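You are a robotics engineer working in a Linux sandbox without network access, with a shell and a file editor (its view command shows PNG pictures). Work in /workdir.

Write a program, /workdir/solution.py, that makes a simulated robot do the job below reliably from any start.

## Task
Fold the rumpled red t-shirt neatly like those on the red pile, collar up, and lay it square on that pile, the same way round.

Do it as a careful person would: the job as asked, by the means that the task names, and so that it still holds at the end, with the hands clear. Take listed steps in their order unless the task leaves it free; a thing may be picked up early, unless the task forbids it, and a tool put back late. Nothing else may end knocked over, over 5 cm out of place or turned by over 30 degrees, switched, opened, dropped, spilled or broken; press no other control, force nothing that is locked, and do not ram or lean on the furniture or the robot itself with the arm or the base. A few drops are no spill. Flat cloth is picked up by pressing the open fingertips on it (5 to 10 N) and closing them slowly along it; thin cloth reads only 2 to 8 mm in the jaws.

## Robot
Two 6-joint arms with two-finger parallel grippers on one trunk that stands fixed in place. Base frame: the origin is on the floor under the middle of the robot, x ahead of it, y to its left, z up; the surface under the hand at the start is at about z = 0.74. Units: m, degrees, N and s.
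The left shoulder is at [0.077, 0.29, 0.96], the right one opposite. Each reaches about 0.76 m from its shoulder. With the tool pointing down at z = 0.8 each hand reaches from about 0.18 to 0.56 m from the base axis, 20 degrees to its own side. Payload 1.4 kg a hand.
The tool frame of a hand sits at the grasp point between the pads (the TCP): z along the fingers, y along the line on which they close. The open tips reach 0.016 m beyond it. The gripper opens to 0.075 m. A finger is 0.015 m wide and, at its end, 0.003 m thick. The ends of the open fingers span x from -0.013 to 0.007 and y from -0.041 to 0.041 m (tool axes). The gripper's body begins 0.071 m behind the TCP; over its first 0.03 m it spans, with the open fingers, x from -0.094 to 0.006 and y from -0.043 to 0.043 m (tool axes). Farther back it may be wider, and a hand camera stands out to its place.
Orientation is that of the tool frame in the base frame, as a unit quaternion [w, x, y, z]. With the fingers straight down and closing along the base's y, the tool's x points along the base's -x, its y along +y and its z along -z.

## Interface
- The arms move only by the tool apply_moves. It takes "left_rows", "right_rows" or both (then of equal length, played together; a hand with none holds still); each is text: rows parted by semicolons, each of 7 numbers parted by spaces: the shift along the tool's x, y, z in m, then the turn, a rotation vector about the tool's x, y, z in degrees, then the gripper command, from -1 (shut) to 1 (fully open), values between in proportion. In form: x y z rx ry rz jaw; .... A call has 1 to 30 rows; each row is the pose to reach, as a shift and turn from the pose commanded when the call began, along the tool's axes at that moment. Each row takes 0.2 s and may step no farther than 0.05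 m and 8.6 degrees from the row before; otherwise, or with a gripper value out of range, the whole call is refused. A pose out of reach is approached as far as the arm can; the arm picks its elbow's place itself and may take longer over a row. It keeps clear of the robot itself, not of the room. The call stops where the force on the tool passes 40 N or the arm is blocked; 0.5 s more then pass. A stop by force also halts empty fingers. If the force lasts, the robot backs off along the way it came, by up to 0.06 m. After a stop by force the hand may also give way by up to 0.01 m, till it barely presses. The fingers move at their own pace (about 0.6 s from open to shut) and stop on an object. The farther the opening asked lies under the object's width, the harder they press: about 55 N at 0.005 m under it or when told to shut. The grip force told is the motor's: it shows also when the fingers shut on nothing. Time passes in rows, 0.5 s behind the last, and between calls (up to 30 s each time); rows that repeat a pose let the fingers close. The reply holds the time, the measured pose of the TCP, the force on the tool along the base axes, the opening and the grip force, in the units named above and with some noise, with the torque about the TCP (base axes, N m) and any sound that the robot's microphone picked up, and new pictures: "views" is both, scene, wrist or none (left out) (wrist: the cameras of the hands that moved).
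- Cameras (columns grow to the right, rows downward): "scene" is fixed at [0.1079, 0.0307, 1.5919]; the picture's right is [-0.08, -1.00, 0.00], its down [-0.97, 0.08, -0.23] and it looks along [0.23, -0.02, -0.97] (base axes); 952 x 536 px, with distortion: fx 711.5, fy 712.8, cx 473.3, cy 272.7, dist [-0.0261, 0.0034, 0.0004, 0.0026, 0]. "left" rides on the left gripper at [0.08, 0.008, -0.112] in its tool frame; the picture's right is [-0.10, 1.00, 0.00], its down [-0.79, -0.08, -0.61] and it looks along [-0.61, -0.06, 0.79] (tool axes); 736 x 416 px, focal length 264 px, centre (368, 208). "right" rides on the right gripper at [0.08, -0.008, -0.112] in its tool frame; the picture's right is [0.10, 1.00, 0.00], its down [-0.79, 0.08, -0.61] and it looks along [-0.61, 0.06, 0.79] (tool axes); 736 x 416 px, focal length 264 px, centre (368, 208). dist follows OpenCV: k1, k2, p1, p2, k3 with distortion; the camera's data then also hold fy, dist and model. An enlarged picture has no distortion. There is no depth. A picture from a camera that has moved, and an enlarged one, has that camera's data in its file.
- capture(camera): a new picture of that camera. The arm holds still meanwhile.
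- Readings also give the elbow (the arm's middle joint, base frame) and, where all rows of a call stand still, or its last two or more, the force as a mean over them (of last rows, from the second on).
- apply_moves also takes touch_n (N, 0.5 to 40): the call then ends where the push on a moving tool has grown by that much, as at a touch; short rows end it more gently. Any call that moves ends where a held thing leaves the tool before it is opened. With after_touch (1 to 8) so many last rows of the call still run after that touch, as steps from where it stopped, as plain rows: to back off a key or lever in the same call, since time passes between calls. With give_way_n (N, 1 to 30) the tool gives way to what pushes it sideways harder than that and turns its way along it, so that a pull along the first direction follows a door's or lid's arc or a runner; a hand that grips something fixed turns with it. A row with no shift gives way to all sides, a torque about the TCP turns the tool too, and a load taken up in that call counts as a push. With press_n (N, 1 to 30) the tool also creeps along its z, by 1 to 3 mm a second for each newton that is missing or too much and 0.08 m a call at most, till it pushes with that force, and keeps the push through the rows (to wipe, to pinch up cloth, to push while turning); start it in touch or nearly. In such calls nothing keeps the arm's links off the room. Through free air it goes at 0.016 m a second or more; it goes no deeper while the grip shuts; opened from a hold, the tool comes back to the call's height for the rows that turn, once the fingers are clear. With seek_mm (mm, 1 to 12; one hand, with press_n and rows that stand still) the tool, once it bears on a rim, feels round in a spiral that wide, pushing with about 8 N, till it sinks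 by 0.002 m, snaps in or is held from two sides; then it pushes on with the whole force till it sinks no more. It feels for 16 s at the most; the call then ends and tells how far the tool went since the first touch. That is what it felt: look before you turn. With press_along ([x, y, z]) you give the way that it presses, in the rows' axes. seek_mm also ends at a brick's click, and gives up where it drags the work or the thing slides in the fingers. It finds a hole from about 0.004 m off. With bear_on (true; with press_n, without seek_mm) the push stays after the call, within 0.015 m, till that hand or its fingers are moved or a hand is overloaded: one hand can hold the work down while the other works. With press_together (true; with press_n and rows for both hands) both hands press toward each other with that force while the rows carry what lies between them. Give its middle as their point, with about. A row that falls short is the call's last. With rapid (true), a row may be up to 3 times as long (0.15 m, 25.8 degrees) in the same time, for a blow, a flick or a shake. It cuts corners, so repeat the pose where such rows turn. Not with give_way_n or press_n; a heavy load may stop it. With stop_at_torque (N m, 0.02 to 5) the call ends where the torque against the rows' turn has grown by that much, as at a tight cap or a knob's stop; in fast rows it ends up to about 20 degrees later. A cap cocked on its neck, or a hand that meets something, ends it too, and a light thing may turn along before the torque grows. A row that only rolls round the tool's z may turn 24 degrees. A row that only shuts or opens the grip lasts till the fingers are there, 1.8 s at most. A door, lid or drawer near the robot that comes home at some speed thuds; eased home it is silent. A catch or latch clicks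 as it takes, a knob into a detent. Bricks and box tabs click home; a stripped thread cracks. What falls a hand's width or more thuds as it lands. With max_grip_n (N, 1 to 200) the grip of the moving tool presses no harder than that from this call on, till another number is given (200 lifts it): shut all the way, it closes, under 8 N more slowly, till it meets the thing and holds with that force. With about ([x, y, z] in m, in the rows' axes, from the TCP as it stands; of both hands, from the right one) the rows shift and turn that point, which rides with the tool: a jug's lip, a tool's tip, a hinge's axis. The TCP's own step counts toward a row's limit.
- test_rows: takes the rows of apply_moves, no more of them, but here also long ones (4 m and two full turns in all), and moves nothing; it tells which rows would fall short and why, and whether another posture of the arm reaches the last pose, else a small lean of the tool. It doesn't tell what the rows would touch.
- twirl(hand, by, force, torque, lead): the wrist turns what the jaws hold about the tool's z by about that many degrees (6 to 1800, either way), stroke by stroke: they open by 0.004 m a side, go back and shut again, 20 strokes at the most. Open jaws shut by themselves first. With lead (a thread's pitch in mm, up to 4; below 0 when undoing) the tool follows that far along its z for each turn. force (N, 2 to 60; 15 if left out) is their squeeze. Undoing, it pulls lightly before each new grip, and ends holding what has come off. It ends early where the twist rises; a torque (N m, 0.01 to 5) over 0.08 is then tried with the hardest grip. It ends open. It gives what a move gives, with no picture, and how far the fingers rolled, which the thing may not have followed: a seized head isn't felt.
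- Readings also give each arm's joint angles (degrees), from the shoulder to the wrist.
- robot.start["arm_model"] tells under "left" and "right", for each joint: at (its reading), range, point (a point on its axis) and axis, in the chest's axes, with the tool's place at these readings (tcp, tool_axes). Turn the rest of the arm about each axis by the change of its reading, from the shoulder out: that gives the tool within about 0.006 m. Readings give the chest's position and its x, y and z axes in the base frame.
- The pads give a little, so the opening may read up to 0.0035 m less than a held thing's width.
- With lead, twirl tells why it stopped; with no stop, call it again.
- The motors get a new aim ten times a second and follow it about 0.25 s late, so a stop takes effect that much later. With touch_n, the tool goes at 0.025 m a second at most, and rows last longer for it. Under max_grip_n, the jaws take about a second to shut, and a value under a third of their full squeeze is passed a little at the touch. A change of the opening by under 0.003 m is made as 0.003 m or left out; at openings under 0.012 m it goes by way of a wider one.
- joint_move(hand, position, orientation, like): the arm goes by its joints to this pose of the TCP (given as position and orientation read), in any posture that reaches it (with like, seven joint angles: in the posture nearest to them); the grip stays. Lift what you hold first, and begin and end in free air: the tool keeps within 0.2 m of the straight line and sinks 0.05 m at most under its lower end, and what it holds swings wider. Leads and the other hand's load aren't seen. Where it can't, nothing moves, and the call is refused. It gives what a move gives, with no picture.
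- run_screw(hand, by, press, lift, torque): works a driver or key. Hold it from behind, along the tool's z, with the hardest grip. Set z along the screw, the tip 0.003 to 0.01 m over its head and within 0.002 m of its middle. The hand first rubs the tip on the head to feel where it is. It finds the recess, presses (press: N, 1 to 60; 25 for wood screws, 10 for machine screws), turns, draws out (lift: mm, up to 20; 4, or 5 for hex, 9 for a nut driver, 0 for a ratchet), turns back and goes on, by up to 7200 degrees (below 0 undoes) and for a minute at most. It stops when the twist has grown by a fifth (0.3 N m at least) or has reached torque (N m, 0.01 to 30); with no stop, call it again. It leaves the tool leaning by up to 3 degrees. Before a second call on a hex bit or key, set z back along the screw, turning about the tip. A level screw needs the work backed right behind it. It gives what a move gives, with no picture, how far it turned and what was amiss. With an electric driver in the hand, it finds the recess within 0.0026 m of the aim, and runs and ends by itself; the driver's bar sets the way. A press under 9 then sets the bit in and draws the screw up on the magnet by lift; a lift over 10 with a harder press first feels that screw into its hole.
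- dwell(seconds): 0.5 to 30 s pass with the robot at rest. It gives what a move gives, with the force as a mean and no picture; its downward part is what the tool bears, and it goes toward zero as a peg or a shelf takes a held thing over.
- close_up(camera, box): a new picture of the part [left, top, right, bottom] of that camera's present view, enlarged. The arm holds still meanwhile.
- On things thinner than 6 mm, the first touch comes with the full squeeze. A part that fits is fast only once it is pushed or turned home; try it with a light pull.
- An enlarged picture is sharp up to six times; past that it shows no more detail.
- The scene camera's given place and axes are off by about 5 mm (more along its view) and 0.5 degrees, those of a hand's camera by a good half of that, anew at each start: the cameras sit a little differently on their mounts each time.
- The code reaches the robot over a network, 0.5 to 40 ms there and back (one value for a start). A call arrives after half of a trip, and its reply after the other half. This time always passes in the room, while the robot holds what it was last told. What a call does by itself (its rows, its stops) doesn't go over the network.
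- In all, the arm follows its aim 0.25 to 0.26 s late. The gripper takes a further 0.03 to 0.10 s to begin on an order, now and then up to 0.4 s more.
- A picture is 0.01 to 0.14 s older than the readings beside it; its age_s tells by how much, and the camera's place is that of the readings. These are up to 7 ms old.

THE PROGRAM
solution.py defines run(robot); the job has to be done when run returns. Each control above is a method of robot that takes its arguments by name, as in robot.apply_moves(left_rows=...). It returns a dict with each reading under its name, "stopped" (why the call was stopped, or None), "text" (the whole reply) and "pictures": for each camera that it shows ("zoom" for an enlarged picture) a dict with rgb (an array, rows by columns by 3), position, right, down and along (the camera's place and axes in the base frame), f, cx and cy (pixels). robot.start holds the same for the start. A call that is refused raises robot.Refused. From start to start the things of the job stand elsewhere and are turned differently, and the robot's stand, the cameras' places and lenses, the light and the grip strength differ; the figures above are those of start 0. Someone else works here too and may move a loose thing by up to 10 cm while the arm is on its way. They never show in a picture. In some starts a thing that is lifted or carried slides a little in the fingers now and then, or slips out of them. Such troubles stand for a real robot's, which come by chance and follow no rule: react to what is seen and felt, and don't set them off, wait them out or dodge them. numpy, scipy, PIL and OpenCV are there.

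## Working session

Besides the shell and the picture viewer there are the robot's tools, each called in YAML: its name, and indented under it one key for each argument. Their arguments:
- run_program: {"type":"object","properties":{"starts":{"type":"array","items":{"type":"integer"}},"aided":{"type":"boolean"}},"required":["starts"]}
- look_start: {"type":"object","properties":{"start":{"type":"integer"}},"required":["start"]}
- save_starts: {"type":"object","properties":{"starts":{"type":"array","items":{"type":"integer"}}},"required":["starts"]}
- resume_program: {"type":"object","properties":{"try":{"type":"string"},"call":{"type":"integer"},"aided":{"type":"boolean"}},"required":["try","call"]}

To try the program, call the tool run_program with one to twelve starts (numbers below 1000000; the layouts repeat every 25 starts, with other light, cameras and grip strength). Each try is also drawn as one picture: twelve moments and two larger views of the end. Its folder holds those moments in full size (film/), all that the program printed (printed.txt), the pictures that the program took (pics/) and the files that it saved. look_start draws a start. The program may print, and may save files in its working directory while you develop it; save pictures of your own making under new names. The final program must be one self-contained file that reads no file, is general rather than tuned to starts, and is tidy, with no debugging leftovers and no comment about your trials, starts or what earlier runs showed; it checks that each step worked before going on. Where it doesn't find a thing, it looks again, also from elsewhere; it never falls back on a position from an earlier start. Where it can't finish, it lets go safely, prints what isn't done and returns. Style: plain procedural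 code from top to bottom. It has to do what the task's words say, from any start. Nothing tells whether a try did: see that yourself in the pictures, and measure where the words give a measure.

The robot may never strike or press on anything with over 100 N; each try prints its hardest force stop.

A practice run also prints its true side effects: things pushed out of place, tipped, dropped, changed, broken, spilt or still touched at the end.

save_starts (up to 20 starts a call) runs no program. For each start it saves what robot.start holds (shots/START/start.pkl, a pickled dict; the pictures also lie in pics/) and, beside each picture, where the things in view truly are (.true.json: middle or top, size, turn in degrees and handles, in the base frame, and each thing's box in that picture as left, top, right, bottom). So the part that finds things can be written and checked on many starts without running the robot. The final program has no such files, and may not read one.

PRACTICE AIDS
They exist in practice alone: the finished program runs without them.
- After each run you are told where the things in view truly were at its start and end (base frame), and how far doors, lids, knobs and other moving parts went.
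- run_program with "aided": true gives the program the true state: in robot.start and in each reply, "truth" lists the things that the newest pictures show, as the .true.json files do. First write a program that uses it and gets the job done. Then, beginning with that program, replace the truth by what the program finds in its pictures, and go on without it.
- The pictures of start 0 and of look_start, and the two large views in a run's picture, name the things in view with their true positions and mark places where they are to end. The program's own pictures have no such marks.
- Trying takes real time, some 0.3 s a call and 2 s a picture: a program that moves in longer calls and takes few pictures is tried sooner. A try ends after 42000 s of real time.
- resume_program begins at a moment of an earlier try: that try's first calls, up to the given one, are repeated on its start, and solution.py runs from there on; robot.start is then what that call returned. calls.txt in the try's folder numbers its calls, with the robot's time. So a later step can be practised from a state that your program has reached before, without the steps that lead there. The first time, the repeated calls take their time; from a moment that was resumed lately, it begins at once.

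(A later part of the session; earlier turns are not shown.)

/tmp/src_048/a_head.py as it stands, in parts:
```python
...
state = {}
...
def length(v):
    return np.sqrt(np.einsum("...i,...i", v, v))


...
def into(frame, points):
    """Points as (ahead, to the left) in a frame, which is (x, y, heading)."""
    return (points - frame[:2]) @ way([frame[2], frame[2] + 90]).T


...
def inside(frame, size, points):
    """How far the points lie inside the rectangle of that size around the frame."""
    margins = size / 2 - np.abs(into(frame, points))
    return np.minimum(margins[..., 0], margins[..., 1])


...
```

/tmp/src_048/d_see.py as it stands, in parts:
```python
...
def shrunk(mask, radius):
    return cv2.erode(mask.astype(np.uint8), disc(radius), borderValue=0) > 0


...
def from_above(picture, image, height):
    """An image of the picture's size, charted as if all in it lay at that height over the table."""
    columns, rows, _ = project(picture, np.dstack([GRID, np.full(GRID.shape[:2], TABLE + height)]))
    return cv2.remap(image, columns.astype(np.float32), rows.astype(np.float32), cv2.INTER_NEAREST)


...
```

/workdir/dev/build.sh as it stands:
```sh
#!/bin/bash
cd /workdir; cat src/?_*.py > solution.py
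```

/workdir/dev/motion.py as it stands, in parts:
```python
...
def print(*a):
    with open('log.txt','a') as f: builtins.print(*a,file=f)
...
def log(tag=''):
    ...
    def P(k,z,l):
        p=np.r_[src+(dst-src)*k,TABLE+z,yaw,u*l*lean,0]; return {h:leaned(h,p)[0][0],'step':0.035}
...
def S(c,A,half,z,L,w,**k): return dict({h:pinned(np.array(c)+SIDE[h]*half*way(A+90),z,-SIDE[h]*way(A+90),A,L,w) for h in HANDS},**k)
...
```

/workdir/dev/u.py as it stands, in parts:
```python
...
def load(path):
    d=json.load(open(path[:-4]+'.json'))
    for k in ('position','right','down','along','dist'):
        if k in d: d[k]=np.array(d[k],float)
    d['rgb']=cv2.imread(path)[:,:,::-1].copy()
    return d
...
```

View /workdir/pics/a.png

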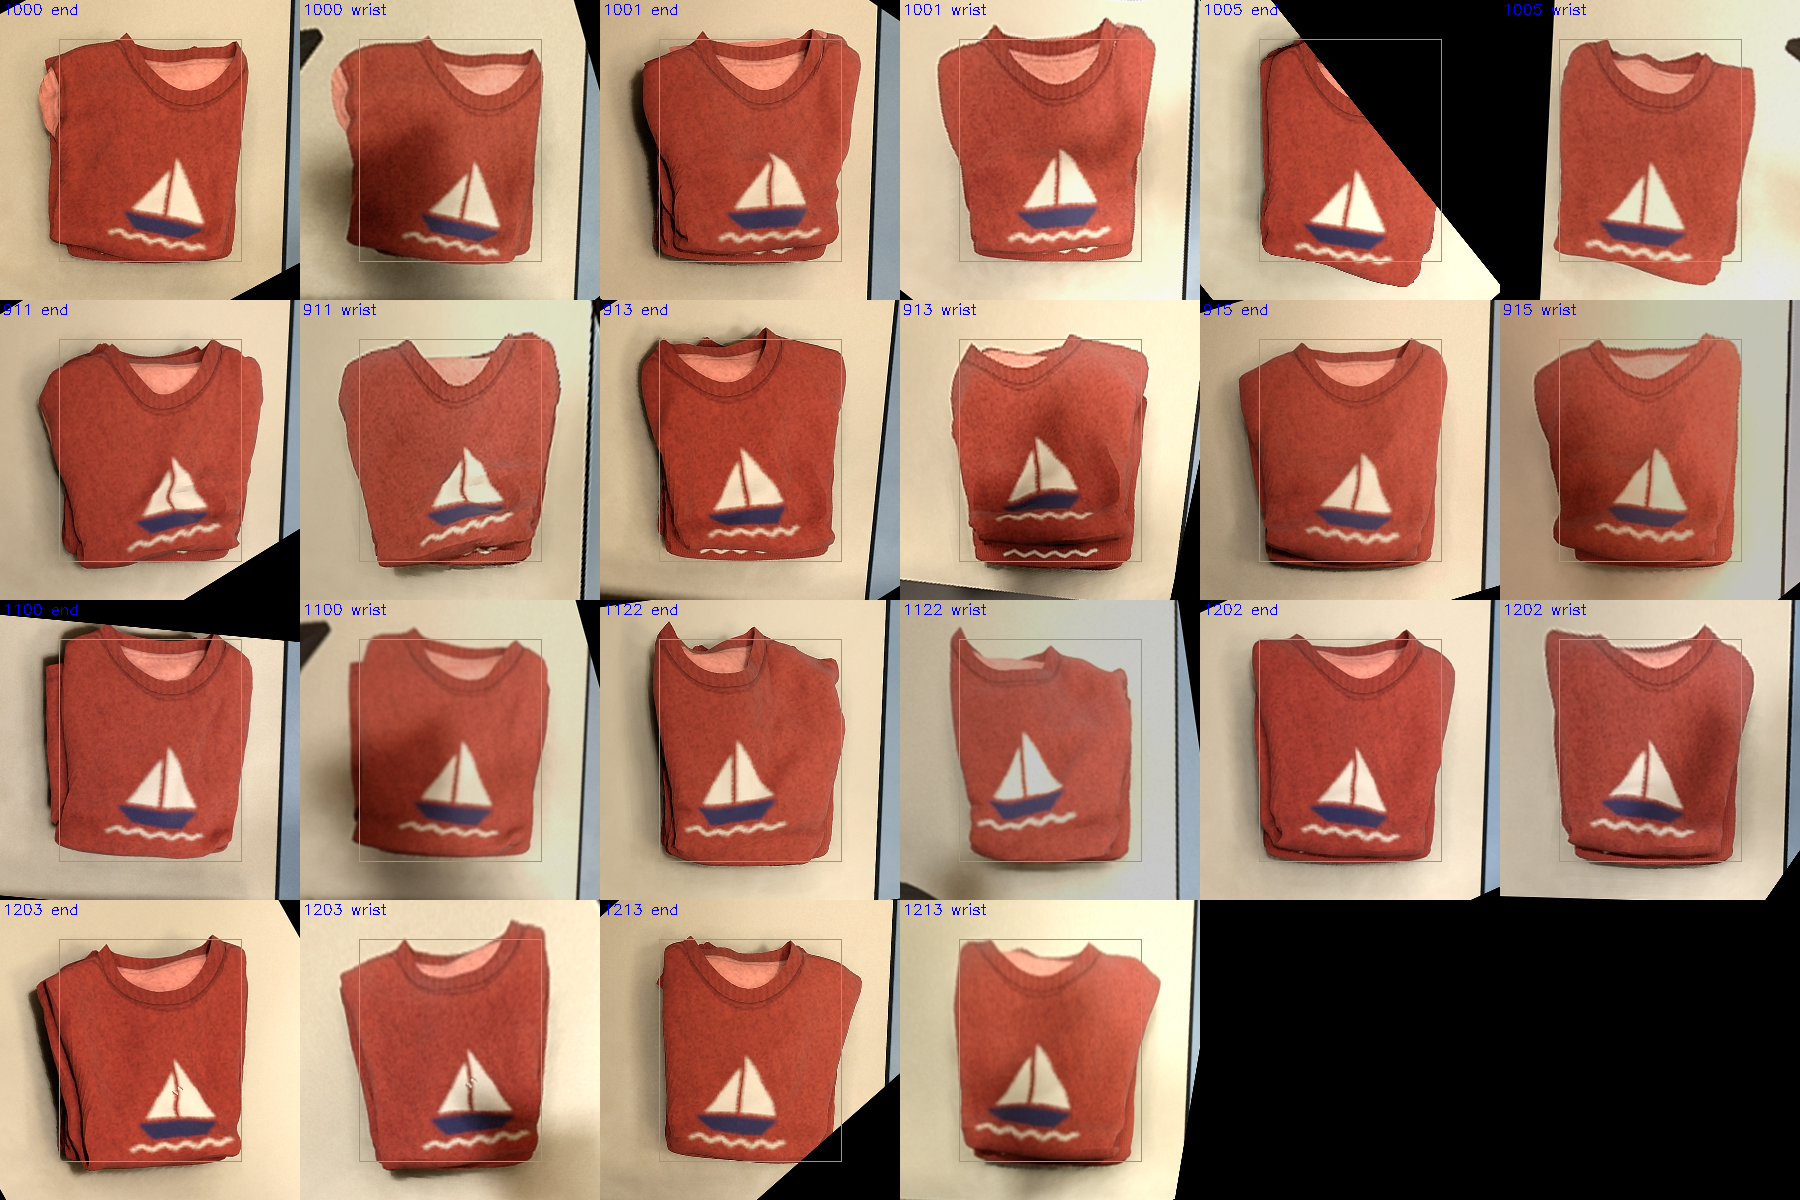

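```bash
cd /workdir && cat > /tmp/red.py <<'EOF'
import glob,cv2,numpy as np
for d in sorted(glob.glob('/workdir/runs/04[3568]_*')):
    out=[]
    for f in sorted(glob.glob(d+'/pics/*scene.png'))+sorted(glob.glob(d+'/pics/*scene.jpg')):
        rgb=cv2.imread(f)[...,::-1]
        red, green, blue = np.moveaxis(np.log(cv2.GaussianBlur(rgb.astype(np.float32), (0, 0), 1) + 4), -1, 0)
        redness = red - green - 0.55 * (green - blue)
        cloth = redness > 0.2 + np.maximum(green - blue - 0.4, 0) + 0.5 * np.maximum(3.4 - red, 0)
        out.append('%.2f'%np.percentile(redness[cloth],70))
    print(d[-9:],' '.join(out))
EOF
python3 /tmp/red.py; grep -h 'line?' runs/04[68]_*/log.txt | dev/f 120; cat > /tmp/al.py <<'EOF'
import glob,cv2,numpy as np,pickle,sys
sys.path.insert(0,'/workdir'); import solution as S
for f in sorted(glob.glob('/workdir/runs/04[568]_*/k*final.pkl')):
    k=pickle.load(open(f,'rb')); S.state.update(k['state']); P=k['state']['pile']
    ims=[]
    for p in (k['before'],k['after']):
        g=np.log(cv2.GaussianBlur(p['rgb'].astype(np.float32),(0,0),1.2).mean(-1)+20)
        ok=S.shrunk((p['kinds']==S.OTHER)|(p['kinds']==S.BLUE),10)
        ims.append((S.from_above(p,g,0),S.from_above(p,ok.astype(np.uint8),0)>0))
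    m=S.shrunk(ims[0][1]&ims[1][1]&(S.inside(P,S.FOLDED_SIZE,S.GRID)<-0.045)&(S.length(S.GRID-P[:2])<0.4),10)
    G=[np.stack(np.gradient(cv2.GaussianBlur(i[0],(0,0),1.5)),-1) for i in ims]
    sc=np.array([[(G[0][m]*np.roll(G[1],(-i,-j),(0,1))[m]).sum() for j in range(-8,9)] for i in range(-8,9)])
    i,j=np.unravel_index(sc.argmax(),sc.shape)
    print(f.split('start')[1],'shift mm',(i-8)*2,(j-8)*2,'eye',S.into(P,k['after']['position'][:2]),round(k['after']['position'][2]-.74,2))
EOF
python3 /tmp/al.py
```

```text
_start300 0.88 0.74 0.76 0.82 0.79 0.79 0.79 0.78 0.86 0.73
_start302 0.89 0.81 0.86 0.91 0.88 0.88 0.88 0.87 0.90 0.83
_start309 0.78 0.80 0.83 0.93 0.86 0.86 0.86 0.86 0.89 0.80
_start401 0.87 0.74 0.77 0.83 0.81 0.81 0.81 0.80 0.80 0.72
_start405 0.83 0.81 0.84 0.90 0.88 0.87 0.87 0.87 0.79 0.79
_start411 0.90 0.77 0.81 0.81 0.86 0.83 0.83 0.83 0.83 0.83 0.86 0.78
_start504 0.82 0.71 0.75 0.80 0.78 0.77 0.77 0.77 0.68 0.69
_start512 0.86 0.80 0.83 0.83 0.92 0.89 0.89 0.89 0.88 0.90 0.76
_start513 0.83 0.78 0.81 0.85 0.84 0.84 0.84 0.83 0.80 0.79
_start608 0.78 0.77 0.81 0.81 0.87 0.83 0.83 0.83 0.82 0.83 0.79
_start615 0.82 0.77 0.81 0.88 0.84 0.84 0.84 0.83 0.86 0.76
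_start621 0.79 0.73 0.76 0.81 0.80 0.79 0.79 0.79 0.78 0.73
start1000 0.83 0.72 0.76 0.81 0.78 0.78 0.78 0.81 0.80 0.81 0.80 0.77 0.75 0.75
start1001 0.79 0.79 0.81 0.86 0.84 0.84 0.84 0.88 0.87 0.88 0.87 0.87 0.83 0.79 0.78
start1005 0.74 0.69 0.70 0.76 0.74 0.72 0.73 0.74 0.74 0.74 0.74 0.74 0.73 0.72 0.71 0.67
_start911 0.84 0.74 0.77 0.83 0.80 0.80 0.80 0.84 0.83 0.84 0.83 0.84 0.79 0.79 0.82 0.81
_start913 0.83 0.74 0.76 0.80 0.80 0.80 0.79 0.87 0.87 0.87 0.87 0.86 0.79 0.74 0.76 0.75
_start915 0.87 0.77 0.81 0.90 0.85 0.85 0.85 0.77 0.76 0.77 0.76 0.77 0.84 0.72 0.71
start1100 0.83 0.69 0.69 0.73 0.71 0.71 0.70 0.70 0.74
start1109 0.61 0.61 0.61 0.69 0.62 0.59 0.57 0.57 0.30
start1122 0.75 0.73 0.76 0.84 0.78 0.80 0.79 0.79 0.75
start1202 0.94 0.81 0.84 0.89 0.87 0.87 0.87 0.86 0.81
start1203 0.79 0.77 0.80 0.88 0.83 0.83 0.83 0.83 0.83 0.82 0.83 0.83 0.78
start1213 0.76 0.76 0.78 0.81 0.82 0.82 0.82 0.81 0.74
start1306 0.83 0.68 0.73 0.78 0.76 0.77 0.76 0.75 0.64
start1309 0.77 0.74 0.78 0.86 0.82 0.82 0.81 0.81 0.79 0.80
start1312 0.90 0.80 0.83 0.88 0.86 0.86 0.86 0.85 0.79
start1322 0.76 0.76 0.78 0.88 0.81 0.81 0.81 0.82 0.81
start1702 0.89 0.72 0.75 0.82 0.79 0.79 0.79 0.78 0.72 0.76 0.76 0.77 0.76 0.42 0.41 0.41 0.42 0.42 0.43
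start1715 0.82 0.80 0.85 0.91 0.87 0.87 0.86 0.79 0.80 0.85 0.87 0.86 0.85 0.83
[2564|95.0] line? 1 [.196 .163 .16 .157 .159] [.169 .079 -.214 .081]
[2564|95.0] line? -1 [.178 .157 .156 .155 .151] [.16 -.083 -.217 -.077]
[2965|92.1] line? 1 [.19 .157 .156 .155 .149] [.167 .082 -.213 .074]
[2965|92.1] line? -1 [.179 .16 .158 .16 .151] [.147 -.08 -.219 -.074]
[1196|35.5] line? 1 [.201 .14 .115 .09 .075] [.167 .095 -.201 .013]
[1196|35.5] line? -1 [.16 .159 .149 .129 .054] [.153 -.067 -.206 .036]
[2601|82.5] line? 1 [.192 .156 .153 .15 .145] [.168 .089 -.223 .077]
[2601|82.5] line? -1 [.196 .169 .169 .166 .159] [.162 -.073 -.219 -.075]
[1169|37.6] line? 1 [.247 .153 .135 .111 .097] [.169 .075 -.19 .015]
[1169|37.6] line? -1 [.141 .138 .126 .103 .041] [.147 -.087 -.19 .029]
[2595|91.8] line? 1 [.187 .156 .155 .154 .151] [.163 .087 -.221 .081]
[2596|91.8] line? -1 [.188 .168 .167 .166 .163] [.162 -.075 -.221 -.081]
[1088|35.7] line? 1 [.126 .11 .077 .041 .005] [.146 .114 -.169 -.038]
[1088|35.7] line? -1 [.202 .165 .145 .118 .056] [.165 -.048 -.167 .053]
[2469|86.4] line? 1 [.175 .156 .152 .151 .148] [.163 .085 -.216 .076]
[2469|86.4] line? -1 [.169 .162 .162 .159 .156] [.159 -.077 -.218 -.076]
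[1743|34.3] line? 1 [.189 .155 .122 .093 .001] [.16 .082 -.171 -.072]
[1743|34.3] line? -1 [.159 .143 .129 .096 -.001] [.151 -.084 -.18 .072]
[3038|80.8] line? 1 [.179 .154 .152 .152 .144] [.157 .09 -.218 .079]
[3039|80.8] line? -1 [.179 .168 .164 .164 .161] [.154 -.076 -.215 -.081]
[1611|37.9] line? 1 [.166 .133 .108 .08 .053] [.147 .091 -.201 -.011]
[1611|37.9] line? -1 [.166 .141 .129 .096 .058] [.152 -.075 -.224 .022]
[3063|90.4] line? 1 [.178 .158 .156 .155 .149] [.156 .088 -.221 .082]
[3063|90.4] line? -1 [.202 .167 .166 .164 .163] [.156 -.078 -.219 -.086]
[1639|37.3] line? 1 [.222 .154 .138 .114 .094] [.17 .076 -.207 .015]
[1639|37.3] line? -1 [.159 .139 .125 .109 .063] [.154 -.09 -.206 .002]
[2510|60.8] line? 1 [.172 .152 .148 .147 .14] [.149 .095 -.215 .08]
[2510|60.8] line? -1 [.201 .174 .173 .17 .169] [.148 -.071 -.217 -.084]
[2975|85.5] line? 1 [.19 .156 .156 .156 .148] [.163 .088 -.215 .081]
[2975|85.5] line? -1 [.191 .167 .167 .165 .159] [.158 -.078 -.219 -.082]
[1886|37.4] line? 1 [.106 .114 .08 .049 .028] [.128 .114 -.189 -.013]
[1886|37.4] line? -1 [.188 .163 .157 .11 .052] [.151 -.052 -.205 .051]
[2851|65.5] line? 1 [.214 .106 .062 .029 .005] [.164 .119 -.171 -.031]
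[2851|65.5] line? -1 [.148 .139 .129 .1 .029] [.142 -.047 -.099 .08]
[4492|146.4] line? 1 [.171 .152 .15 .149 .142] [.15 .091 -.217 .078]
[4492|146.4] line? -1 [.179 .167 .168 .165 .161] [.144 -.075 -.216 -.08]
[1847|34.6] line? 1 [.23 .152 .127 .106 .092] [.164 .081 -.195 .019]
[1847|34.6] line? -1 [.147 .142 .128 .1 .014] [.146 -.085 -.195 .056]
[3074|87.2] line? 1 [.177 .153 .151 .149 .149] [.159 .091 -.22 .085]
[3074|87.2] line? -1 [.193 .169 .169 .165 .163] [.158 -.075 -.219 -.083]
[4727|165.3] line? 1 [.106 .052 -.01 -.01 -.01] [.159 .093 .002 -.072]
[4727|165.3] line? -1 [.102 .04 .01 .01 .01] [.168 -.073 -.005 .072]
[5414|212.0] line? 1 [.18 .032 -.007 -.007 -.007] [.176 .09 .002 -.072]
[5414|212.0] line? -1 [.127 .044 .007 .007 .007] [.169 -.076 -.001 .072]
[1850|36.0] line? 1 [.213 .141 .126 .106 .097] [.16 .086 -.199 .027]
[1850|36.0] line? -1 [.157 .146 .133 .109 .086] [.148 -.08 -.202 -.011]
[2629|59.1] line? 1 [.162 .15 .146 .143 .14] [.143 .095 -.216 .081]
[2629|59.1] line? -1 [.162 .173 .171 .166 .168] [.141 -.071 -.219 -.084]
[4689|146.6] line? 1 [.136 .053 -.006 -.006 -.006] [.16 .089 .003 -.072]
[4689|146.6] line? -1 [.093 .04 .006 .006 .006] [.164 -.077 -.005 .072]
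[4989|170.0] line? 1 [.14 .117 .11 .111 .082] [.148 .103 -.212 .03]
[4989|170.0] line? -1 [.166 .149 .154 .149 .13] [.16 -.063 -.213 -.039]
1000/k20_final.pkl shift mm 2 8 eye [-0.07   0.001] 0.42
1001/k23_final.pkl shift mm 0 0 eye [-0.143  0.   ] 0.4
1005/k23_final.pkl shift mm 0 0 eye [-0.075  0.   ] 0.42
911/k25_final.pkl shift mm 0 0 eye [-0.208 -0.001] 0.38
913/k25_final.pkl shift mm 0 -2 eye [-0.21 -0.  ] 0.38
915/k24_final.pkl shift mm 2 0 eye [-0.21  0.  ] 0.38
1100/k18_final.pkl shift mm 2 -2 eye [-0.069  0.   ] 0.42
1122/k18_final.pkl shift mm 0 0 eye [-0.21   0.001] 0.38
1202/k18_final.pkl shift mm -2 0 eye [-0.211  0.001] 0.38
1203/k20_final.pkl shift mm 16 16 eye [-0.207  0.002] 0.38
1213/k18_final.pkl shift mm 0 0 eye [-0.21  -0.001] 0.38
1306/k18_final.pkl shift mm 0 0 eye [-0.072 -0.002] 0.42
1309/k19_final.pkl shift mm -2 0 eye [-0.21  -0.001] 0.38
1312/k18_final.pkl shift mm 0 2 eye [-0.07 -0.  ] 0.42
1702/k18_final.pkl shift mm 0 0 eye [-0.212 -0.001] 0.38
1715/k16_final.pkl shift mm 0 0 eye [-0.139  0.001] 0.4
1715/k28_final.pkl shift mm 0 0 eye [-0.211  0.001] 0.38
```

```bash
cd /workdir && cat dev/ed.py | head -30; cat dev/mocks.sh; grep -n "sag\|\"red\"" dev/*.py | head
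```

```text
def sub(f,*pairs):
    import glob
    f=glob.glob(f'/workdir/src/{f}_*.py')[0]; s=open(f).read()
    for a,b in zip(pairs[::2],pairs[1::2]):
        assert s.count(a)==1,(f,s.count(a),a); s=s.replace(a,b)
    open(f,'w').write(s)
def fn(name,text):
    "replace function"
    import glob,re
    for f in glob.glob('/workdir/src/?_*.py'):
        s=open(f).read(); m=re.search(rf'^def {name}\(.*?(?=\n+^\S|\n*\Z)',s,re.S|re.M)
        if m:
            open(f,'w').write(s[:m.start()]+text.strip('\n')+s[m.end():] if text else s[:m.start()]+s[m.end():].lstrip('\n')); return
    raise KeyError(name)
#!/bin/bash
cd /workdir; dev/build.sh; (python3 dev/mock.py $1 > /tmp/o1 2>&1 & python3 dev/mock.py $2 >/tmp/o2 2>&1; wait); cat /tmp/o1 /tmp/o2 | sed 's/array//g; s/  */ /g' | grep -v -E "${3:-XXX}"
dev/mock.py:1:"""mock robot: kinematic, with flat textures for the cloth. usage: mock.py start [v]"""
```

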